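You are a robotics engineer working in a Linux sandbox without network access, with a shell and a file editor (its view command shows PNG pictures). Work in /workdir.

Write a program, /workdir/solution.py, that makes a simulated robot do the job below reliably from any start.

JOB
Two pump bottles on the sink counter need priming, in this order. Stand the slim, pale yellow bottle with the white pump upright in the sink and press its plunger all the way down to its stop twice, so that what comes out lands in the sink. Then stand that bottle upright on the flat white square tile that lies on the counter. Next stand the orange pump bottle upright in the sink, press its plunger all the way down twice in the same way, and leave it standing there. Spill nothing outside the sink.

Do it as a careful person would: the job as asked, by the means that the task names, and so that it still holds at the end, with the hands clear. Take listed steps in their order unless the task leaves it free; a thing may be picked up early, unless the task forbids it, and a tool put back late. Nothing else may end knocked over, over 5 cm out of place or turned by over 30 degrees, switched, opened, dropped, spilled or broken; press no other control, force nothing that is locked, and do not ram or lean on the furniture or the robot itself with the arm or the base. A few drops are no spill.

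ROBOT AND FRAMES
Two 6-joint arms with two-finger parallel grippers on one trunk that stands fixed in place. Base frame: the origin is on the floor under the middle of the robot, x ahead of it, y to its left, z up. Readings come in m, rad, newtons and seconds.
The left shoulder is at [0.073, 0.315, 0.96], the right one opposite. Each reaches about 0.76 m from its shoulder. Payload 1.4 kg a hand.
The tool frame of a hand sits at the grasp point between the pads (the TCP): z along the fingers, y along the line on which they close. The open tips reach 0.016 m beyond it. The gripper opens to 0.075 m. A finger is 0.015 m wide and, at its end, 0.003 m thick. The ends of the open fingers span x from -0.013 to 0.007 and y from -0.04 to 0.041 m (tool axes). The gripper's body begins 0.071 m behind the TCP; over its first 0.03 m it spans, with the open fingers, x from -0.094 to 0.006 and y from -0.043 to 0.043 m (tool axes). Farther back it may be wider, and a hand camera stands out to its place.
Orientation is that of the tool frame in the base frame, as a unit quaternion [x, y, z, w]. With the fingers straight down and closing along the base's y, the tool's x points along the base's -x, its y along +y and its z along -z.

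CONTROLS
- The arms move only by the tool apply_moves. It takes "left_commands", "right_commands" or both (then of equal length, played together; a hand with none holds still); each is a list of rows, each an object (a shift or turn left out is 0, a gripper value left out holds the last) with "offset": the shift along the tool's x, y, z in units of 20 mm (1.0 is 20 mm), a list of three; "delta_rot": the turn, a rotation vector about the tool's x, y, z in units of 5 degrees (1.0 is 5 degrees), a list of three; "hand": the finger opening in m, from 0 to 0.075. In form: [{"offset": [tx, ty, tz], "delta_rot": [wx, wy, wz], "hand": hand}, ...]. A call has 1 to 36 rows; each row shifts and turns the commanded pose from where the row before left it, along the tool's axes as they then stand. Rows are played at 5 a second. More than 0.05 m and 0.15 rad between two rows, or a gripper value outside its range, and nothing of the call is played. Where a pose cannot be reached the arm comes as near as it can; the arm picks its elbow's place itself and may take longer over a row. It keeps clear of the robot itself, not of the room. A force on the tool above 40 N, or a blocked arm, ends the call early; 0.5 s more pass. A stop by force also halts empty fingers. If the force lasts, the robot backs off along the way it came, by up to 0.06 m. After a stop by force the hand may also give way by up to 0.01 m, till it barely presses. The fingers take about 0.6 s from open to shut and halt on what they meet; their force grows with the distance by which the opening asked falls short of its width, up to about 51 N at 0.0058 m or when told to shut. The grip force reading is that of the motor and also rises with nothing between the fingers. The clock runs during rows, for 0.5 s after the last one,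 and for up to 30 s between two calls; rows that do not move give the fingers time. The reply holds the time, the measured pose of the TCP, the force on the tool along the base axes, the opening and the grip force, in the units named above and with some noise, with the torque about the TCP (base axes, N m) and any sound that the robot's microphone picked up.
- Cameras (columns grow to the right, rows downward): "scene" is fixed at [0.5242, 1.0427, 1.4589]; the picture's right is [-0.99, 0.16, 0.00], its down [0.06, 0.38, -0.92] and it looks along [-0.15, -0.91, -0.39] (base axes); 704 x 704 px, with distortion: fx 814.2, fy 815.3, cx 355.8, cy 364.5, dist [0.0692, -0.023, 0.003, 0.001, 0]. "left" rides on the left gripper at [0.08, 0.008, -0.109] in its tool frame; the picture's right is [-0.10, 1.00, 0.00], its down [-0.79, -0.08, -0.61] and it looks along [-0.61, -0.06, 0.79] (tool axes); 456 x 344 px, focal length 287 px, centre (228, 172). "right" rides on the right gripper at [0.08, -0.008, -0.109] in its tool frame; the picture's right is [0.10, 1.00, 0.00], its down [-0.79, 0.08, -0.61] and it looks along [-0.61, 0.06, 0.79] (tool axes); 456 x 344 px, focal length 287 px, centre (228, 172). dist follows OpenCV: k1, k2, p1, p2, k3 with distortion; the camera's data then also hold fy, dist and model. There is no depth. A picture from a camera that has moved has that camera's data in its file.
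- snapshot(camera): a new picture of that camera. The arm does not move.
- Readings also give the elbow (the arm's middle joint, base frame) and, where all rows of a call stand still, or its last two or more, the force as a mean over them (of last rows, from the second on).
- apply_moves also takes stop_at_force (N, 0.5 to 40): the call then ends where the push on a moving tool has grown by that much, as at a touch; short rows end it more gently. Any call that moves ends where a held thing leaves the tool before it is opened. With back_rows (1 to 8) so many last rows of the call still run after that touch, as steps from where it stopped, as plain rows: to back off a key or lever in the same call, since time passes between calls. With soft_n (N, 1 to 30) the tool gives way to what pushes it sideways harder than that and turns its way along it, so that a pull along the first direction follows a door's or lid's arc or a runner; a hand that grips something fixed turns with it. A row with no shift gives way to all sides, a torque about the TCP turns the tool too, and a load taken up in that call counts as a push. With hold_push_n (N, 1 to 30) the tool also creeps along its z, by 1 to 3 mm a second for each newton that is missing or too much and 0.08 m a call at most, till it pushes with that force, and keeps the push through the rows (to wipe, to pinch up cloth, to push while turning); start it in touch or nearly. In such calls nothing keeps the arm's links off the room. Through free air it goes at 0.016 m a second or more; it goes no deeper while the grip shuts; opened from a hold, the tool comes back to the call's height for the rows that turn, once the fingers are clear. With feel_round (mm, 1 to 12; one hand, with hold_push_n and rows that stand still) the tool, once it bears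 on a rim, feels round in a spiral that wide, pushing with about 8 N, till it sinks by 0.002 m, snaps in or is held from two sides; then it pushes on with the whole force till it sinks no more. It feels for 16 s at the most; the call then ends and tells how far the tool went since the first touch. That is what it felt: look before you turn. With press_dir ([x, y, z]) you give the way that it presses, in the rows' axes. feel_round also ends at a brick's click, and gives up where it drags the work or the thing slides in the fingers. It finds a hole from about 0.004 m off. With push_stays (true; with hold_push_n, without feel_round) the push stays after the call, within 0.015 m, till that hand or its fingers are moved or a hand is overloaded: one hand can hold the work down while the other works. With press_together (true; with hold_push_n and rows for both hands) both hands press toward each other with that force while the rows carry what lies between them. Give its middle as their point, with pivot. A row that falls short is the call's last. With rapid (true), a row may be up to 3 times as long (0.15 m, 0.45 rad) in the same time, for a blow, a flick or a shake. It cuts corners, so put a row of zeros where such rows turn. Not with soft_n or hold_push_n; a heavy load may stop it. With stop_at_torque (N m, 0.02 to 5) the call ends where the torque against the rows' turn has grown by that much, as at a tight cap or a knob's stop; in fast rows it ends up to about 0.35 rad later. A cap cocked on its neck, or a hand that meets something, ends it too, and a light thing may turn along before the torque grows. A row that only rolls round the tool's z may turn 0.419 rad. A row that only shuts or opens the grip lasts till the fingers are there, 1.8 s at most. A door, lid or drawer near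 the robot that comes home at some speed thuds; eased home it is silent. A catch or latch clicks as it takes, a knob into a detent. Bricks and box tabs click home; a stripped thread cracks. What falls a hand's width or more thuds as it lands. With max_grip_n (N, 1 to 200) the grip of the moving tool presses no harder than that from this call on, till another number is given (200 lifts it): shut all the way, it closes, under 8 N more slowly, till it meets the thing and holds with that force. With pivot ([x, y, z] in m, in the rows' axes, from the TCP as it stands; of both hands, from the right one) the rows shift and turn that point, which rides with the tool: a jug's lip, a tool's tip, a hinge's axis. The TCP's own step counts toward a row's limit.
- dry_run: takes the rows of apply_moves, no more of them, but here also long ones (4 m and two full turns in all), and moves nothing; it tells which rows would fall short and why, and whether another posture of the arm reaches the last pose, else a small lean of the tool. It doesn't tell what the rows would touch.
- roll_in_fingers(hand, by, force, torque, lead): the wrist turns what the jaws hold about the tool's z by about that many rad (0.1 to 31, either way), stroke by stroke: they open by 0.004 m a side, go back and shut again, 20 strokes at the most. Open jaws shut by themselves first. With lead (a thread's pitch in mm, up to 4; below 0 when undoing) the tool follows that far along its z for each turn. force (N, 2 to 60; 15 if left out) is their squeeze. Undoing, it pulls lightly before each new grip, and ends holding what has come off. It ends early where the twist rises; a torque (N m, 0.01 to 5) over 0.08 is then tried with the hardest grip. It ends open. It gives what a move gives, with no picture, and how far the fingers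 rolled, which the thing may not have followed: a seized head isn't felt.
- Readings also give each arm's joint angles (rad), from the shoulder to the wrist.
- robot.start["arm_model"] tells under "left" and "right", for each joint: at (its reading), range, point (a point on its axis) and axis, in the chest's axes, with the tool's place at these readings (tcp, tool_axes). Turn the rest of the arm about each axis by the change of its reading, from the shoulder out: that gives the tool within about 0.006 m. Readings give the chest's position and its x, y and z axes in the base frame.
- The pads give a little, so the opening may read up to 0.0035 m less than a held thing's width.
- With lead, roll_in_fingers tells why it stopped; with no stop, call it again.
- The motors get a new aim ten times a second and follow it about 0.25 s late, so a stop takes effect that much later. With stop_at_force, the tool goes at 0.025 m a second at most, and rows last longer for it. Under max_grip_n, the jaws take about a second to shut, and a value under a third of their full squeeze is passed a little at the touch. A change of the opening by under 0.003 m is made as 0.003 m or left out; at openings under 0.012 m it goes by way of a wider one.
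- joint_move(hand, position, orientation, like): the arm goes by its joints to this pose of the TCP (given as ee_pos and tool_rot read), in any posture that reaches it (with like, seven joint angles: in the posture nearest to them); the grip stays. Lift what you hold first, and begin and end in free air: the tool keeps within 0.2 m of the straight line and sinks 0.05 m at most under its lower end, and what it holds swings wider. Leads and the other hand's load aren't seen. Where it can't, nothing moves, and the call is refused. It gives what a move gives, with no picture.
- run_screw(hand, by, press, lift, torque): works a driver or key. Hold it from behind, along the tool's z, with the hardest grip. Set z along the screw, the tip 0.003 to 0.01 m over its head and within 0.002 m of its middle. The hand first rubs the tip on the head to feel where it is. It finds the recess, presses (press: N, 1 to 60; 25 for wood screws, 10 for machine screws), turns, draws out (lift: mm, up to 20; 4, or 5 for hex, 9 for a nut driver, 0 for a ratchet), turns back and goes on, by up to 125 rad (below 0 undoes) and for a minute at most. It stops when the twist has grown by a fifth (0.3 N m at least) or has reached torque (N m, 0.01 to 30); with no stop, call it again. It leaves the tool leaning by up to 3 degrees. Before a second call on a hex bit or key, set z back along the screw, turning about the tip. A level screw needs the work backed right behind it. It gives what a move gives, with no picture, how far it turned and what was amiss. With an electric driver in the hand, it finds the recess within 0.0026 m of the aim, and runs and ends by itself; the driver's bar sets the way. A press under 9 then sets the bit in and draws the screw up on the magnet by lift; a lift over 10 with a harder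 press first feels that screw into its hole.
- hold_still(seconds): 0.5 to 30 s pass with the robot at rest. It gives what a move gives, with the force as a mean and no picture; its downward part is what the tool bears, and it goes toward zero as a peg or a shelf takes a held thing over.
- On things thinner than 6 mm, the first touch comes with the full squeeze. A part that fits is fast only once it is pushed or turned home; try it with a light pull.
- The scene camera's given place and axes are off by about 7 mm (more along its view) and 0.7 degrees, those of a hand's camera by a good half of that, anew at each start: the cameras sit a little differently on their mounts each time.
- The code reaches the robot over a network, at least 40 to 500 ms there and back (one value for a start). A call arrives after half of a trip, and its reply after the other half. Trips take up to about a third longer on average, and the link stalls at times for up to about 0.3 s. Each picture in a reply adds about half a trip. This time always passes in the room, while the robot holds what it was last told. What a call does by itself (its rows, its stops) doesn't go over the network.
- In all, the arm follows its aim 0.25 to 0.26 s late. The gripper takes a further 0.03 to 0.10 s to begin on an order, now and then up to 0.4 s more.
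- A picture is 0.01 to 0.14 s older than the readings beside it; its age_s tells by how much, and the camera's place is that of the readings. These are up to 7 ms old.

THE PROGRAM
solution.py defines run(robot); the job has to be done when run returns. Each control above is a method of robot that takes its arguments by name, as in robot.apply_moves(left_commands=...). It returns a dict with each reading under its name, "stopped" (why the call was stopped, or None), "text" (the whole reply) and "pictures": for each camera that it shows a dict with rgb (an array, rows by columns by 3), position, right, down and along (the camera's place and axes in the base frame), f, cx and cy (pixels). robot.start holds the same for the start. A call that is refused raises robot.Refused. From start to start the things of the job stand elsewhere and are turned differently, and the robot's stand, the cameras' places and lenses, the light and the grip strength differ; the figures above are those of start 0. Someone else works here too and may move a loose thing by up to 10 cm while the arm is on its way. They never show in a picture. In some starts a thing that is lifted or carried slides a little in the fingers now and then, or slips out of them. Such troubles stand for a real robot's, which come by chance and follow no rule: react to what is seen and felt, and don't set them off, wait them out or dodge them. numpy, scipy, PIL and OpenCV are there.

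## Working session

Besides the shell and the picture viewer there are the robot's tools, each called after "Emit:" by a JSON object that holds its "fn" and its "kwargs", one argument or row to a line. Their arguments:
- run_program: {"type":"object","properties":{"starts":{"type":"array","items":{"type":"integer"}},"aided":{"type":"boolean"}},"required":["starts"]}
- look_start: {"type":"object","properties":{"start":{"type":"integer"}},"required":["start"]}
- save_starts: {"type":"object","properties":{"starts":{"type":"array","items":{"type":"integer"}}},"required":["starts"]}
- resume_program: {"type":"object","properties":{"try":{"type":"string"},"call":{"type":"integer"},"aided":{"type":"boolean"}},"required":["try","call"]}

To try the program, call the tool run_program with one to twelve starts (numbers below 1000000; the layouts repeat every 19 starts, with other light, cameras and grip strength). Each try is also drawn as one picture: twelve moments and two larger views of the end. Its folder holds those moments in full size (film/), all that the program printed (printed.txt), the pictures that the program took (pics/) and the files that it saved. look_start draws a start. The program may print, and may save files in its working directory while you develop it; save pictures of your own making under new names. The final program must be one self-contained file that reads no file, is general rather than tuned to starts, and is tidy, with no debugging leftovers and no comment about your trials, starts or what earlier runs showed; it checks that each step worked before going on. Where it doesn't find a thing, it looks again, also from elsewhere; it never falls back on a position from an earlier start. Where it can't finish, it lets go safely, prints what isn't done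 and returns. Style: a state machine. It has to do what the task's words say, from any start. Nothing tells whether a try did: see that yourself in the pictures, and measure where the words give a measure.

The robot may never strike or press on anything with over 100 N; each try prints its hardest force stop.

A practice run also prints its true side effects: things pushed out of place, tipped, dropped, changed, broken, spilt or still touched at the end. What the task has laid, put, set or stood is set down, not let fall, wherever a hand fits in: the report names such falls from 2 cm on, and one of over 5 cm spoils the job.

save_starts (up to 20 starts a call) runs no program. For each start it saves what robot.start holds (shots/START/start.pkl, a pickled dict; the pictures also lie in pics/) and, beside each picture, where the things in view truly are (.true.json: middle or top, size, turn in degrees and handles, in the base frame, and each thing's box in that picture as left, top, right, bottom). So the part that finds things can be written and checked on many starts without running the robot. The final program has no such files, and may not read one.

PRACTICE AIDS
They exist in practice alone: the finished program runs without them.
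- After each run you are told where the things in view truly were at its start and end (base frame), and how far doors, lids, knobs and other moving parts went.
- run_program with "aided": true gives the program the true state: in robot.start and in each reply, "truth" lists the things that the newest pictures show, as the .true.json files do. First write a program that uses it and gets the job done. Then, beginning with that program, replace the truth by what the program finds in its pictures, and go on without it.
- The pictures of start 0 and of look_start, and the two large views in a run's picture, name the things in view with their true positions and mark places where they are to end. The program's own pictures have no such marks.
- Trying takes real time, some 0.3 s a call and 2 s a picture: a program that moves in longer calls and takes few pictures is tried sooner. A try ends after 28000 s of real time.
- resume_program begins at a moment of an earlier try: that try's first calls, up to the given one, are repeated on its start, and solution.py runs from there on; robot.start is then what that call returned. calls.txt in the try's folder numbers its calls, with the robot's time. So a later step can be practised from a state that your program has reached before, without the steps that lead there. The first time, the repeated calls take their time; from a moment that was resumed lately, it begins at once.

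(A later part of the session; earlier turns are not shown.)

View /workdir/v/a.png

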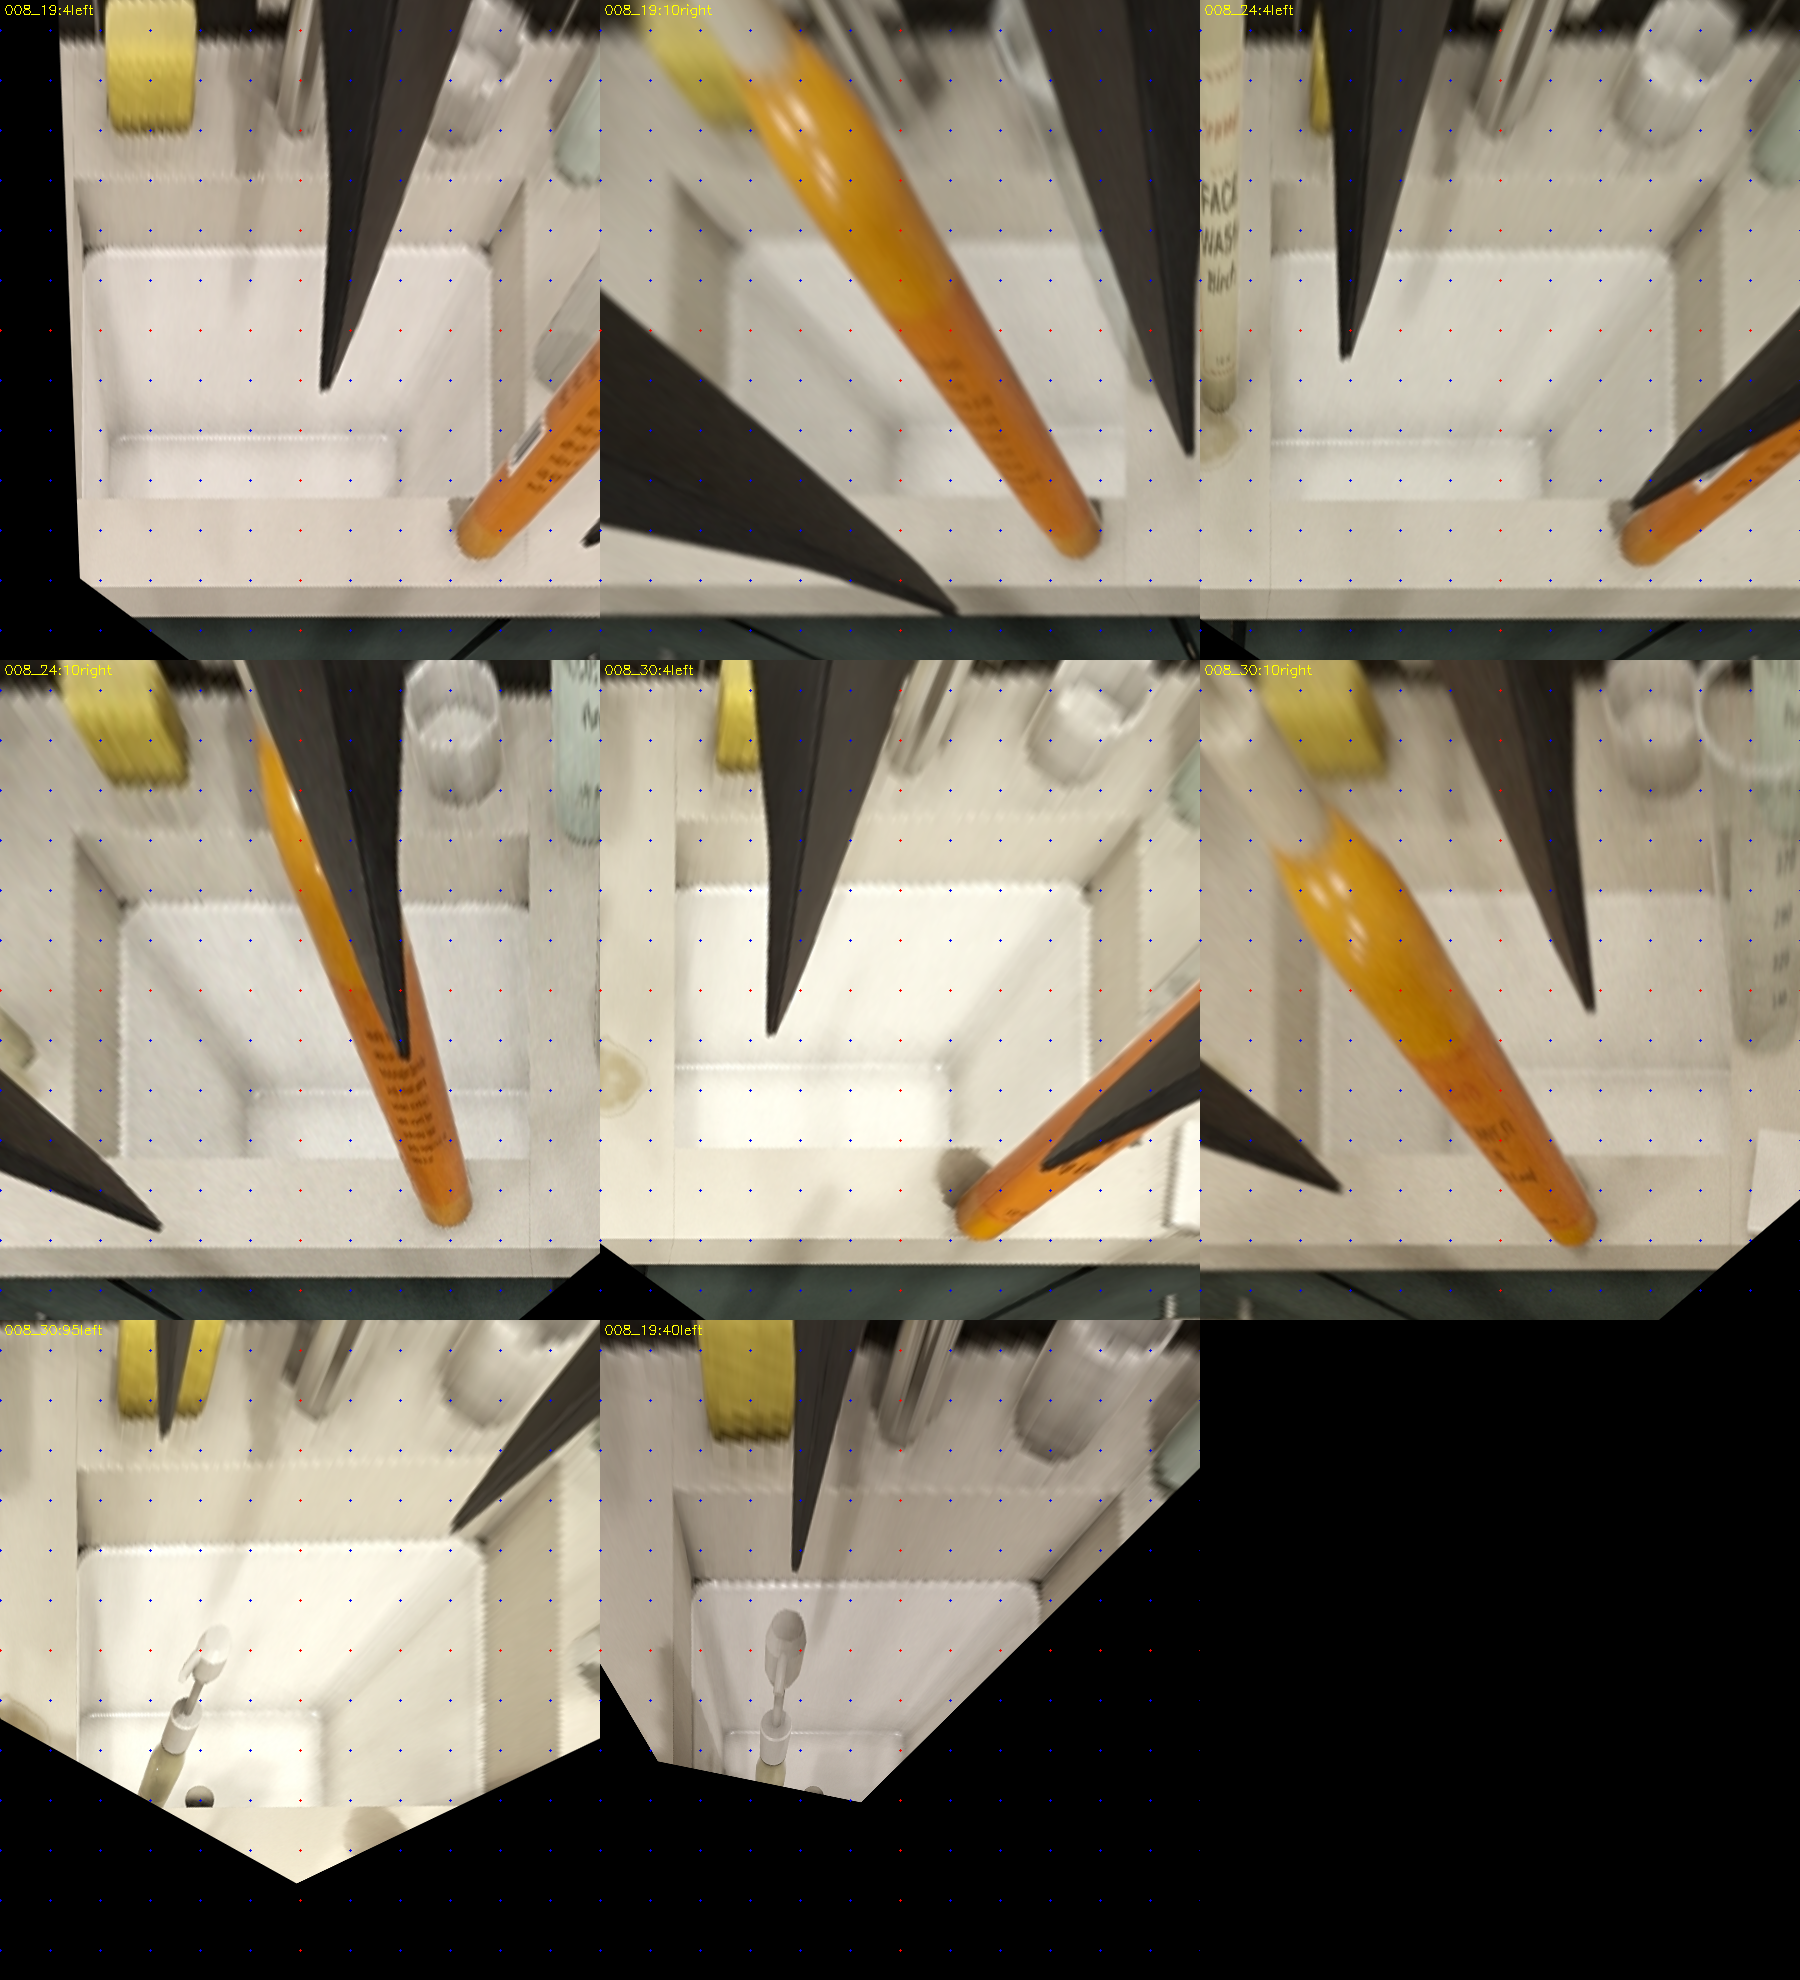

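```bash
cd /workdir && ls -la . src dev runs && cat src/10_base.py src/20_view.py
```

```text
.:
total 68
drwxr-xr-x  9 agent agent  4096 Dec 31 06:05 .
drwxr-xr-x 22 root  root   4096 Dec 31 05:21 ..
drwxr-xr-x  2 agent agent  4096 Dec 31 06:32 dev
drwxr-xr-x  2 agent agent  4096 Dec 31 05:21 pics
drwxr-xr-x 13 agent agent  4096 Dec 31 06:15 runs
drwxr-xr-x 21 agent agent  4096 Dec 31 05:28 shots
-rw-r--r--  1 agent agent 29944 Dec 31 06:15 solution.py
drwxr-xr-x  2 agent agent  4096 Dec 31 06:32 src
drwxr-xr-x  3 agent agent  4096 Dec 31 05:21 start0
drwxr-xr-x  2 agent agent  4096 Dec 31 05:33 v

dev:
total 68
drwxr-xr-x 2 agent agent 4096 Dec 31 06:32 .
drwxr-xr-x 9 agent agent 4096 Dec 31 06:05 ..
-rw-r--r-- 1 agent agent 2495 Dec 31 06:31 ds.py
-rw-r--r-- 1 agent agent  313 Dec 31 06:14 ed.py
-rw-r--r-- 1 agent agent 1501 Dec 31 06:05 fake.py
-rw-r--r-- 1 agent agent 1587 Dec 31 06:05 harness.py
-rw-r--r-- 1 agent agent 1249 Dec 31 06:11 lg.py
-rw-r--r-- 1 agent agent 4242 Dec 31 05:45 lib0.py
-rwxr-xr-x 1 agent agent  284 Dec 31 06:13 mk.sh
-rw-r--r-- 1 agent agent 1580 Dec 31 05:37 model0.py
-rw-r--r-- 1 agent agent  586 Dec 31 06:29 pics.py
-rw-r--r-- 1 agent agent  866 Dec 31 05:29 reach.py
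-rw-r--r-- 1 agent agent 3565 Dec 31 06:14 sim.py
-rw-r--r-- 1 agent agent 1787 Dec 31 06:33 tb.py
-rw-r--r-- 1 agent agent  596 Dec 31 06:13 truth_eyes.py
-rw-r--r-- 1 agent agent 2102 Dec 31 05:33 vw.py

runs:
total 52
drwxr-xr-x 13 agent agent 4096 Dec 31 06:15 .
drwxr-xr-x  9 agent agent 4096 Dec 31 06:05 ..
drwxr-xr-x  4 agent agent 4096 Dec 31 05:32 002_start0
drwxr-xr-x  4 agent agent 4096 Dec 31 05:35 003_start0
drwxr-xr-x  4 agent agent 4096 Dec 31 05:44 004_start0
drwxr-xr-x  4 agent agent 4096 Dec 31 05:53 005_start1
drwxr-xr-x  4 agent agent 4096 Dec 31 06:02 006_start1
drwxr-xr-x  4 agent agent 4096 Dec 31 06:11 007_start2
drwxr-xr-x  4 agent agent 4096 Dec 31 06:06 007_start22
drwxr-xr-x  4 agent agent 4096 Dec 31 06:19 008_start19
drwxr-xr-x  4 agent agent 4096 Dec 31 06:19 008_start22
drwxr-xr-x  4 agent agent 4096 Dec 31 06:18 008_start24
drwxr-xr-x  4 agent agent 4096 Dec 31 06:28 008_start30

src:
total 60
drwxr-xr-x 2 agent agent  4096 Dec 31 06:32 .
drwxr-xr-x 9 agent agent  4096 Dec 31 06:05 ..
-rw-r--r-- 1 agent agent  2869 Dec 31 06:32 10_base.py
-rw-r--r-- 1 agent agent  7258 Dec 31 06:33 20_view.py
-rw-r--r-- 1 agent agent  7790 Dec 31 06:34 22_bottles.py
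-rw-r--r-- 1 agent agent  7025 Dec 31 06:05 30_arm.py
-rw-r--r-- 1 agent agent  1136 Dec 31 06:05 35_hand.py
-rw-r--r-- 1 agent agent 17290 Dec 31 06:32 40_job.py
"""Prime two pump bottles in the sink and stand the first one on the tile.

A state machine (Job) drives two soft arms (Arm). Everything is located with
the hand cameras (View), by fitting the things' shapes to the pictures.
Lengths are in m, angles in rad and forces in N, in the base frame.
"""
from dataclasses import dataclass
from enum import Enum, auto
from functools import cached_property
from typing import Callable

import cv2
import numpy as np
from scipy.spatial.transform import Rotation

UP = np.array([0.0, 0.0, 1.0])
DEG = np.pi / 180

# Dimensions of the furniture.
COUNTER_Z = 0.88
COUNTER_THICKNESS = 0.03
SINK_Z = 0.724
SINK_HALF = np.array([0.165, 0.225])    # the opening in the counter
FLOOR_HALF = np.array([0.13, 0.19])     # the flat part of the sink's floor
DRAIN = np.array([-0.05, 0.0])          # from the sink's middle
LEDGE_WIDTH = 0.08                      # the counter in front of the opening
TILE_HALF = 0.05
TILE_Z = COUNTER_Z + 0.008

# Dimensions of a pump, from the top of its collar.
COLLAR_RADIUS = 0.014
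COLLAR_HEIGHT = 0.018
STEM_RADIUS = 0.0039
HEAD_RADIUS = 0.0118
HEAD_HEIGHT = 0.032
STROKE = 0.013
GRIP_DEPTH = 0.006

# The hands.
OPEN = 0.075
FINGERTIP = np.array([0.005, 0.0, 0.016])   # lowest point of the tilted fingers
TIP_THICKNESS = 0.003
FINGER = np.array([[0.005, 0.0, 0.016], [0.005, 0.003, 0.016], [-0.008, 0.0, 0.016],
                   [-0.005, 0.026, -0.055], [-0.005, 0.004, -0.06], [-0.07, 0.004, -0.06]])
PALM = np.array([[x, y, -0.055] for x in (-0.002, -0.09) for y in (-0.12, 0.12)])
JOINT_STIFFNESS = np.array([80.0, 80.0, 80.0, 10.0, 10.0, 10.0])    # N m / rad
ELBOW_STRAIGHTEST = 0.55

FAINT_EDGE = 0.02   # contrast at which an edge counts by half


class Trouble(Exception):
    """A step did not work."""


@dataclass(eq=False)
class Bottle:
    name: str
    radius: float
    height: float               # from the foot to the top of the collar
    weight: float
    colour: Callable            # how much a pixel's tints look like it, from 0 to 1
    foot: np.ndarray = None     # where it was last seen standing
    strokes: int = 0            # full strokes pumped so far

    @property
    def grip_height(self):
        return self.height - GRIP_DEPTH


# ---------------------------------------------------------------- geometry

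def unit(v):
    return v / np.linalg.norm(v, axis=-1, keepdims=True)


def turn(vector):
    return Rotation.from_rotvec(vector).as_matrix()


def turn_vector(matrix):
    return Rotation.from_matrix(matrix).as_rotvec()


def ahead(heading):
    return np.array([np.cos(heading), np.sin(heading), 0.0])


def hand_axes(heading, tilt):
    """Tool axes with the fingers tilted from straight down toward a heading."""
    return turn(heading * UP) @ turn([0.0, np.pi - tilt, 0.0])


def flat_distance(a, b):
    return np.hypot(a[0] - b[0], a[1] - b[1])

# ---------------------------------------------------------------- pictures

class View:
    """A hand camera's picture, with the readings that go with it."""

    def __init__(self, picture, pos, rot, opening):
        self.rgb = picture["rgb"].astype(np.float32)
        self.focal = picture["f"]
        self.centre = np.array([picture["cx"], picture["cy"]]) - 0.5
        self.tcp, self.read_rot, self.opening = pos, rot, opening
        self.seat = rot.T @ (np.array(picture["position"]) - pos)
        self.seat_axes = rot.T @ turn(turn_vector(np.c_[picture["right"], picture["down"], picture["along"]]))
        self.correct(np.eye(3), np.zeros(3))

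    def correct(self, skew, mount):
        """Place the camera, given the tool's skew and the mount's offset."""
        self.tool = self.read_rot @ skew
        self.position = self.tcp + self.tool @ (self.seat + mount)
        self.axes = self.tool @ self.seat_axes
        self.free = np.ones(self.rgb.shape[:2], np.float32)     # not hidden by the hand
        for part in (*fingers(FINGER, self.opening), PALM):
            outline = self.project(self.tcp + part @ self.tool.T)
            cv2.fillConvexPoly(self.free, cv2.convexHull(outline.round().astype(np.int32)), 0.0)
        self.free = cv2.erode(self.free, np.ones((5, 5)), borderValue=0.0)
        return self

    def project(self, points):
        local = (points - self.position) @ self.axes
        return self.centre + self.focal * local[..., :2] / np.maximum(local[..., 2:], 0.005)

    def rays(self, pixels):
        """Directions of pixels in the tool's axes."""
        flat = (pixels - self.centre) / self.focal
        return unit(np.concatenate([flat, np.ones_like(flat[..., :1])], axis=-1)) @ self.seat_axes.T

    @cached_property
    def tints(self):
        """Redness and yellowness of each pixel, relative to the picture's whites."""
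        logs = np.log(blur(self.rgb, 1.0) + 12)
        tints = logs[..., :2] - logs[..., 1:]
        palest = logs.min(axis=2)
        return np.moveaxis(tints - np.median(tints[palest >= np.percentile(palest, 80)], axis=0), 2, 0)

    @cached_property
    def shades(self):
        """Brightness and two colour differences, in which edges are sought."""
        return blur(self.rgb, 0.7) @ np.float32([[0.3, 1.2, 0.8], [0.5, -1.2, 0.8], [0.2, 0.0, -1.6]])

    @cached_property
    def grain(self):
        """Each pixel's edge as a vector at twice its angle, of a length from 0 to 1."""
        down, right = np.gradient(self.shades, axis=(0, 1)) / (self.shades[..., :1] + 40)
        doubled = np.dstack([(down ** 2 - right ** 2).sum(axis=2), (-2 * down * right).sum(axis=2)])
        contrast = np.sqrt((down ** 2 + right ** 2).sum(axis=2)) + 1e-6
        return doubled * (self.free / (contrast * (contrast + FAINT_EDGE)))[..., None]

    def trace(self, points, tangents):
        pixels = self.project(points)
        return pixels, unit(self.project(points + 1e-4 * tangents) - pixels)

    def edge_match(self, points, tangents):
        """How well the picture's edges follow an outline, point by point."""
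        pixels, along = self.trace(points, tangents)
        grain, (u, v) = sample(self.grain, pixels), np.moveaxis(along, -1, 0)
        return grain[..., 0] * (u * u - v * v) + grain[..., 1] * 2 * u * v

    def edge_profiles(self, points, tangents, offsets):
        """The normals of an outline in the picture, and the contrast across it at some offsets."""
        pixels, along = self.trace(points, tangents)
        normals = along[..., ::-1] * [1, -1]
        grid = pixels[..., None, :] + offsets[:, None] * normals[..., None, :]
        before, after = (np.mean([sample(self.shades, grid + (side * normals + slide * along)[..., None, :])
                                  for slide in (-1.5, 0.0, 1.5)], axis=0) for side in (-0.7, 0.7))
        level = (before + after)[..., 0].mean(axis=-1, keepdims=True) / 2 + 40
        return normals, np.linalg.norm(after - before, axis=-1) / level * (sample(self.free, grid) > 0.99)

    @cached_property
    def lines(self):
        """Straight edges: the normals of their planes through the camera, and their lengths."""
        grey = 255 * (self.rgb.mean(axis=2) / 255) ** 0.6
        found = cv2.createLineSegmentDetector().detect(grey.astype(np.uint8))[0]
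        ends = np.zeros((1, 2, 2)) if found is None else found.reshape(-1, 2, 2)
        lengths = np.linalg.norm(ends[:, 0] - ends[:, 1], axis=1)
        clear = sample(cv2.erode(self.free, np.ones((13, 13))), ends.mean(axis=1)) > 0.5
        keep = clear & (lengths > 18)
        rays = self.rays(ends[keep])
        return unit(np.cross(rays[:, 0], rays[:, 1])), lengths[keep]


def fingers(points, opening):
    """Points of one finger, repeated for both, in the tool's axes."""
    return np.array([(points + [0.0, opening / 2, 0.0]) * [1, side, 1] for side in (-1, 1)])


def sample(image, pixels):
    """An image's values at pixels in an array of any shape; 0 outside it."""
    grid = pixels.reshape(len(pixels), -1, 2).astype(np.float32)
    return cv2.remap(image, grid, None, cv2.INTER_LINEAR).reshape(pixels.shape[:-1] + image.shape[2:])


def blur(image, sigma):
    return cv2.GaussianBlur(image, (0, 0), sigma)


def measure_mount(views):
    """The camera's offset on the hand, from the dark fingertips in front of the bright counter."""
    view = views[0]
    brightest = np.max([each.rgb.mean(axis=2) for each in views], axis=0)
    window = np.stack(np.meshgrid(np.arange(-36, 36, 0.25), np.arange(-30, 50, 0.25)), axis=-1)
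    normal, target = np.zeros((3, 3)), np.zeros(3)
    for tip in fingers(FINGERTIP + [0.0, TIP_THICKNESS / 2, 0.0], view.opening):
        pixels = view.project(view.tcp + view.tool @ tip) + window
        patch = sample(brightest, pixels)
        dark = patch < (np.percentile(patch, 5) + np.percentile(patch, 75)) / 2
        _, labels, stats, _ = cv2.connectedComponentsWithStats(dark.astype(np.uint8))
        finger = pixels[labels == 1 + np.argmax(stats[1:, cv2.CC_STAT_AREA])]
        end = finger[:, 1].min()
        ray = view.rays(np.array([finger[finger[:, 1] < end + 1.5, 0].mean(), end]))
        across = np.eye(3) - np.outer(ray, ray)
        normal += across
        target += across @ (tip - view.seat)
    mount = np.linalg.solve(normal, target)
    return mount if np.linalg.norm(mount) < 0.03 else None


def measure_skew(views, skew, spreads=(6, 4, 3, 2, 1.5, 1, 1, 0.7, 0.7, 0.5, 0.5)):
    """The tool's true axes in the read ones: those that make the room's edges square."""
    normals = np.vstack([view.lines[0] for view in views])
    trust = np.concatenate([np.minimum(view.lines[1], 150) ** 1.5 for view in views])
    room = np.concatenate([np.repeat(view.read_rot[None], len(view.lines[1]), axis=0) for view in views])
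    for spread in spreads:
        turned = normals @ skew.T
        errors = np.einsum("nij,nj->ni", room, turned)
        nearest = np.arange(len(errors)), np.abs(errors).argmin(axis=1)
        slopes = np.cross(turned, room[nearest])
        weighted = slopes.T * trust / (1 + (errors[nearest] / (spread * DEG)) ** 2) ** 2
        skew = turn(-np.linalg.solve(weighted @ slopes + 100 * np.eye(3), weighted @ errors[nearest])) @ skew
    return skew
```

```bash
cd /workdir && cat src/22_bottles.py src/30_arm.py src/35_hand.py
```

```text
# ----------------------------------------------------------------- bottles

def ramp(value, low, high):
    return np.clip((value - low) / (high - low), 0.0, 1.0)


def pale_yellow(red, yellow):
    return ramp(np.minimum(yellow - 1.5 * red, yellow + 2 * red), 0.025, 0.085) * ramp(yellow, 0.6, 0.45)


def orange(red, yellow):
    return ramp(red, 0.08, 0.2) * ramp(yellow, 0.2, 0.5)


def best_on_grid(score, centre, spans, steps, rounds=3):
    """The best-scoring point about a centre and its score, on ever finer grids."""
    spans, steps = np.array(spans, float), np.array(steps, float)
    for _ in range(rounds):
        ticks = [np.arange(-count, count + 1) for count in np.round(spans / steps)]
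        grid = centre + np.stack(np.meshgrid(*ticks), axis=-1).reshape(-1, len(steps)) * steps
        scores = np.concatenate([score(part) for part in np.array_split(grid, 1 + len(grid) // 2000)])
        nearness = -1e-4 * np.linalg.norm((grid - centre) / steps, axis=1)
        centre, spans, steps = grid[np.argmax(scores + nearness)], steps * (spans > 0), steps / 3
    return centre, scores.max()


def colour_match(view, bottle, axis=UP, length=None):
    """A score for places of the foot: the bottle's colour inside its outline, and not around it."""
    colour = np.dstack([bottle.colour(*view.tints) * view.free, view.free]).astype(np.float32)
    top, radius = bottle.height, bottle.radius
    rows = np.linspace(top - 0.032, top - (length or top - 0.008), 7)
    patches = [(0.6, [(side * radius, 0.0, row) for side in (-0.88, -0.55, 0.55, 0.88) for row in rows]),
               (0.4, [(side, COLLAR_RADIUS, top - COLLAR_HEIGHT - down)
                      for side in (-0.007, 0.0, 0.007) for down in (0.002, 0.006)]),
               (-0.35, [(side * radius, 0.0, row) for side in (1.12, 1.4) for row in rows]),
               (-0.35, [(side * radius, 0.0, row) for side in (-1.12, -1.4) for row in rows]),
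               (-0.5, [(side, COLLAR_RADIUS, top - COLLAR_HEIGHT + up)
                       for side in (-0.007, 0.0, 0.007) for up in (0.002, 0.008)]),
               (-0.15, [(side * radius, radius, -0.006) for side in (-0.5, 0.0, 0.5)])]

    def score(feet):
        side = unit(np.cross(feet - view.position, axis))
        frames = np.stack([side, np.cross(side, axis), np.broadcast_to(axis, side.shape)], axis=1)
        total = 0.0
        for weight, patch in patches:
            coloured, seen = sample(colour, view.project(feet[:, None] + np.array(patch) @ frames)).mean(axis=1).T
            total = total + weight * coloured / np.maximum(seen, 0.3)
        return total
    return score


def bottle_outline(bottle, top, axis, eye):
    """Points and tangents of the edges that a bottle shows to an eye."""
    side = unit(np.cross(top - eye, axis))
    frame = np.array([np.cross(side, axis), side, axis])
    distance, _, eye_height = frame @ (eye - top)
    full, foot = bottle.radius, -bottle.height
    walls = [(0.028, HEAD_RADIUS, 0.022, HEAD_RADIUS),  # from a height and radius to another
             (0.014, STEM_RADIUS, 0.006, STEM_RADIUS),
             (-0.002, COLLAR_RADIUS, -0.017, COLLAR_RADIUS),
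             (-0.023, 0.0044 + 0.52 * full, -0.029, 0.92 * full),
             (-0.031, 0.94 * full, -0.041, full),
             (-0.043, full, -0.057, full),
             (-0.06, full + 0.0002, foot + 0.006, full + 0.0002)]
    rims = [(-COLLAR_HEIGHT, COLLAR_RADIUS, 0.0), (foot + 0.001, 0.92 * full, 0.0),
            (0.0, COLLAR_RADIUS - 0.001, np.pi if eye_height > 0 else 0.0)]
    points, tangents = [], []
    for high, high_radius, low, low_radius in walls:
        slope = (high_radius - low_radius) / (high - low)
        for height in np.arange(high, low - 1e-6, -0.002):
            radius = low_radius + slope * (height - low)
            cos = np.clip((radius - slope * (height - eye_height)) / distance, -1.0, 1.0)
            for sin in np.sqrt(1 - cos ** 2) * np.array([-1, 1]):
                points.append([radius * cos, radius * sin, height])
                tangents.append([slope * cos, slope * sin, 1.0])
    for height, radius, middle in rims:
        for angle in middle + np.arcsin(np.linspace(-0.85, 0.85, 14)):
            points.append([radius * np.cos(angle), radius * np.sin(angle), height])
            tangents.append([-np.sin(angle), np.cos(angle), 0.0])
    return top + np.array(points) @ frame, np.array(tangents) @ frame


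def nearest_edges(view, points, tangents, reach):
    """For each point of an outline: its normal, the offset of the likeliest edge and a weight."""
    offsets = np.arange(-3 * reach - 1, 3 * reach + 1.1, 0.25)
    normals, contrast = view.edge_profiles(points, tangents, offsets)
    middle = contrast[:, 1:-1]
    peaks = (middle > contrast[:, :-2]) & (middle >= contrast[:, 2:]) & (contrast[:, :-2] * contrast[:, 2:] > 0)
    strength = middle / (middle + FAINT_EDGE)
    weights = peaks * strength / (1 + (offsets[1:-1] / reach) ** 2)
    best = np.argmax(weights * np.sqrt(middle), axis=1)
    return normals, offsets[1:-1][best], weights[np.arange(len(best)), best]


def fit_outline(view, bottle, foot, axis, sway):
    """Snap a bottle's outline to the picture's edges. Gives foot, axis and the share of edges found."""
    top, lean = foot + bottle.height * axis, np.zeros(3)
    prior = np.diag(np.r_[np.full(3, 0.02), np.full(3, sway)] ** -2.0)
    for reach in (2, 2, 1.5, 1, 1, 1):
        points, tangents = bottle_outline(bottle, top, turn(lean) @ axis, view.position)
        normals, offsets, weights = nearest_edges(view, points, tangents, reach)
        pixels = view.project(points)
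        slopes = np.einsum("nij,nj->ni", view.project(points[:, None] + 1e-5 * np.eye(3)) - pixels[:, None], normals)
        slopes = np.hstack([slopes, np.cross(points - top, slopes)]) / 1e-5
        weighted = slopes.T * weights ** 2
        step = np.linalg.solve(weighted @ slopes + prior, weighted @ offsets - prior[:, 3:] @ lean)
        top, lean = top + step[:3], lean + step[3:]
    axis = turn(lean) @ axis
    return top - bottle.height * axis, axis, weights.sum() / max(sample(view.free, pixels).sum(), 40)


def locate_bottle(view, bottle, foot, axis=UP, within=0.012, sway=0.3 * DEG):
    """Foot and axis of a bottle that is expected about there, or None if it is not seen."""
    sunk = foot[2] < COUNTER_Z - 0.08
    colour = colour_match(view, bottle, axis, 0.038 if sunk else 0.09)
    expected = foot
    foot, _ = best_on_grid(colour, foot, [within, within, min(within, 0.018)], [0.006] * 3, rounds=1)
    top = foot + bottle.height * axis
    sight = top - view.position
    side = unit(np.cross(sight, axis))
    pixel = np.linalg.norm(sight) / view.focal
    shifts = np.array([sight, pixel * side, pixel * unit(np.cross(side, sight))])
    points, tangents = bottle_outline(bottle, top, axis, view.position)
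    seen = (sample(view.free, view.project(points)) > 0.5) & (points[:, 2] > top[2] - 0.06 if sunk else True)
    points, tangents = points[seen], tangents[seen]
    leaning = np.outer((points - top) @ axis, side)

    def score(moves):
        shift = moves[:, :3] @ shifts
        edges = view.edge_match(points + shift[:, None] + moves[:, 3:, None] * leaning, tangents)
        surprise = ((foot + shift - expected) @ unit(sight) / within) ** 2
        return edges.mean(axis=1) + 0.2 * colour(foot + shift) - 0.03 * surprise

    if len(points) < 40:
        return None
    move, _ = best_on_grid(score, np.zeros(4), [0.21, 10, 10, 3 * sway], [0.035, 2, 2, 2 * DEG], rounds=2)
    top, axis = top + move[:3] @ shifts, unit(axis + move[3] * side)
    foot, axis, edges = fit_outline(view, bottle, top - bottle.height * axis, axis, sway)
    return foot, axis, edges, colour_match(view, bottle, axis, 0.045)(foot[None])[0]



# -------------------------------------------------------------------- arms

class Chain:
    """Kinematics of one arm."""

    def __init__(self, model, chest):
        used = np.linalg.norm(model["axis"], axis=1) > 0.5
        self.rest = np.array(model["at"])[used]
        self.axes = unit(np.array(model["axis"])[used])
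        self.points = np.array(model["point"])[used] + chest
        self.limits = np.array(model["range"])[used] + [0.05, -0.05]
        self.limits[2, 0] = ELBOW_STRAIGHTEST
        self.tcp = np.array(model["tcp"]) + chest
        self.tool = turn(turn_vector(np.array(model["tool_axes"]).T))

    def forward(self, joints):
        """Position, axes and Jacobian of the tool."""
        rot, shift, axes, points = np.eye(3), np.zeros(3), [], []
        turns = turn(self.axes * (joints - self.rest)[:, None])
        for axis, point, step in zip(self.axes, self.points, turns):
            axes.append(rot @ axis)
            points.append(rot @ point + shift)
            shift = shift + rot @ (point - step @ point)
            rot = rot @ step
        pos = rot @ self.tcp + shift
        jacobian = np.hstack([np.cross(axes, pos - np.array(points)), axes]).T
        return pos, rot @ self.tool, jacobian

    def inverse(self, pos, rot):
        """Joint angles nearest to a pose, and whether they reach it."""
        joints = self.rest.copy()
        for _ in range(30):
            now, axes, jacobian = self.forward(joints)
            error = np.r_[pos - now, turn_vector(rot @ axes.T)]
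            if np.linalg.norm(error) < 2e-5:
                return joints, True
            step = np.linalg.solve(jacobian.T @ jacobian + 1e-5 * np.eye(6), jacobian.T @ error)
            step *= min(1.0, 0.5 / np.abs(step).max())
            joints = np.clip(joints + step, *self.limits.T)
        return joints, False


class Arm:
    """One arm, with its sag under load and its crooked readings taken out."""

    def __init__(self, robot, side):
        self.robot, self.side = robot, side
        self.reading = robot.start
        self.chain = Chain(robot.start["arm_model"][side], np.array(robot.start["chest position"]))
        self.base = self.chain.points[0] * [1, 1, 0]
        self.outward = np.sign(self.base[1])
        self.skew = np.eye(3)           # true tool axes, in the read ones
        self.sent = self.read_pose()    # the pose that the rows have led to
        self.aim = self.read_pose()     # the read pose that is wanted
        self.load = 0.0                 # upward force that the hand is to exert
        self.trim = np.zeros(6)         # joint offsets against friction

    def read_pose(self):
        return (np.array(self.reading[self.side + "_ee_pos"]),
                Rotation.from_quat(self.reading[self.side + "_tool_rot"]).as_matrix())

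    @property
    def pos(self):
        return self.read_pose()[0]

    @property
    def rot(self):
        return self.read_pose()[1] @ self.skew

    @property
    def opening(self):
        return self.reading[self.side + "_gripper_width"]

    @property
    def heading(self):
        return np.arctan2(-self.rot[0, 1], self.rot[1, 1])

    def bearing(self, point):
        return np.arctan2(point[1] - self.base[1], point[0] - self.base[0])

    def reaches(self, pos, rot):
        return self.chain.inverse(pos, rot @ self.skew.T)[1]

    def command(self, pos, rot, load, trim):
        """The pose to ask for so that the soft joints end at a read pose."""
        joints = self.chain.inverse(pos, rot)[0]
        give = self.chain.forward(joints)[2][2] * load / JOINT_STIFFNESS
        return self.chain.forward(joints + give + trim)[:2]

    def play(self, poses, openings=None):
        """Send one row for each commanded pose."""
        rows = []
        for index, (pos, rot) in enumerate(poses):
            last_pos, last_rot = self.sent
            rows.append({"offset": (last_rot.T @ (pos - last_pos) / 0.02).tolist(),
                         "delta_rot": (turn_vector(last_rot.T @ rot) / (5 * DEG)).tolist()})
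            if openings is not None:
                rows[-1]["hand"] = float(openings[index])
            self.sent = pos, rot
        for first in range(0, len(rows), 36):
            self.reading = self.robot.apply_moves(**{self.side + "_commands": rows[first:first + 36]})
            if self.reading["stopped"]:
                self.forget_commands()
                raise Trouble(f"the {self.side} arm was stopped: {self.reading['stopped']}")

    def forget_commands(self):
        self.sent = self.aim = self.read_pose()
        self.load, self.trim = 0.0, np.zeros(6)

    def move(self, *waypoints, load=None, speed=0.16, keep_trim=False):
        """Go through (position, axes) waypoints, easing in and out."""
        load = self.load if load is None else load
        trim = self.trim if keep_trim else np.zeros(6)
        path = [self.aim] + [(pos, rot @ self.skew.T) for pos, rot in waypoints]
        legs = [(b[0] - a[0], turn_vector(a[1].T @ b[1])) for a, b in zip(path, path[1:])]
        times = np.cumsum([0.0] + [max(np.linalg.norm(shift) / speed, np.linalg.norm(spin) / 0.5, 1e-3)
                                   for shift, spin in legs])
        count = int(np.ceil(5 * max(times[-1], abs(load - self.load) / 10)))
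        pace = np.r_[0.5, np.ones(count - 1), 0.5] if count > 1 else np.ones(1)
        poses = []
        for part in np.cumsum(pace) / pace.sum():
            along = np.interp(part * times[-1], times, np.arange(len(path)))
            leg = min(int(along), len(legs) - 1)
            poses.append(self.command(path[leg][0] + (along - leg) * legs[leg][0],
                                      path[leg][1] @ turn((along - leg) * legs[leg][1]),
                                      self.load + part * (load - self.load),
                                      self.trim + part * (trim - self.trim)))
        self.aim, self.load, self.trim = path[-1], load, trim
        self.play(poses)

    def miss(self):
        """Shift and turn from the read pose to the wanted one."""
        pos, rot = self.read_pose()
        return np.r_[self.aim[0] - pos, turn_vector(self.aim[1] @ rot.T)]

    def add_trim(self, miss):
        jacobian = self.chain.forward(self.chain.inverse(*self.aim)[0])[2]
        self.trim = np.clip(self.trim + np.linalg.solve(jacobian, miss), -0.06, 0.06)

    def settle(self, within=0.0015):
        """Work off the error that friction has left."""
        for _ in range(4):
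            miss = self.miss()
            if np.linalg.norm(miss[:3]) < within and np.linalg.norm(miss[3:]) < DEG:
                return
            self.add_trim(0.8 * miss)
            self.play([self.command(*self.aim, self.load, self.trim)])
        if np.linalg.norm(self.miss()[:3]) > 0.008:
            raise Trouble(f"the {self.side} hand does not get to its place")

    def grip(self, *openings):
        """Stand still and take the fingers through these openings."""
        self.play([self.sent] * len(openings), openings)


class Hand(Arm):
    """An arm with its camera and its standard moves."""

    def look(self):
        return self.robot.snapshot(camera=self.side)

    def rise(self):
        """Back away from the counter, then come up over it."""
        bearing = self.bearing(self.pos)
        self.move((self.base + 0.19 * ahead(bearing) + (self.pos[2] + 0.04) * UP, hand_axes(bearing, 0.0)),
                  self.lookout(bearing))

    def lookout(self, bearing):
        """A pose in front of the counter from which the camera overlooks it."""
        return self.base + 0.2 * ahead(bearing) + (COUNTER_Z + 0.22) * UP, hand_axes(bearing, 30 * DEG)

    def park(self, bearing=0.0):
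        now = self.bearing(self.pos)
        self.move(*[self.lookout(angle) for angle in np.linspace(now, bearing, 4)])

    def look_toward(self, bearing):
        self.park(bearing)
        return self.look()

    def release(self):
        """Open slowly at first, so that a leaning bottle rights itself gently."""
        width = self.opening
        self.grip(*np.minimum(width + np.array([0.001, 0.004, 0.008, 0.012, 0.018, 0.026]), OPEN), OPEN, OPEN)
```

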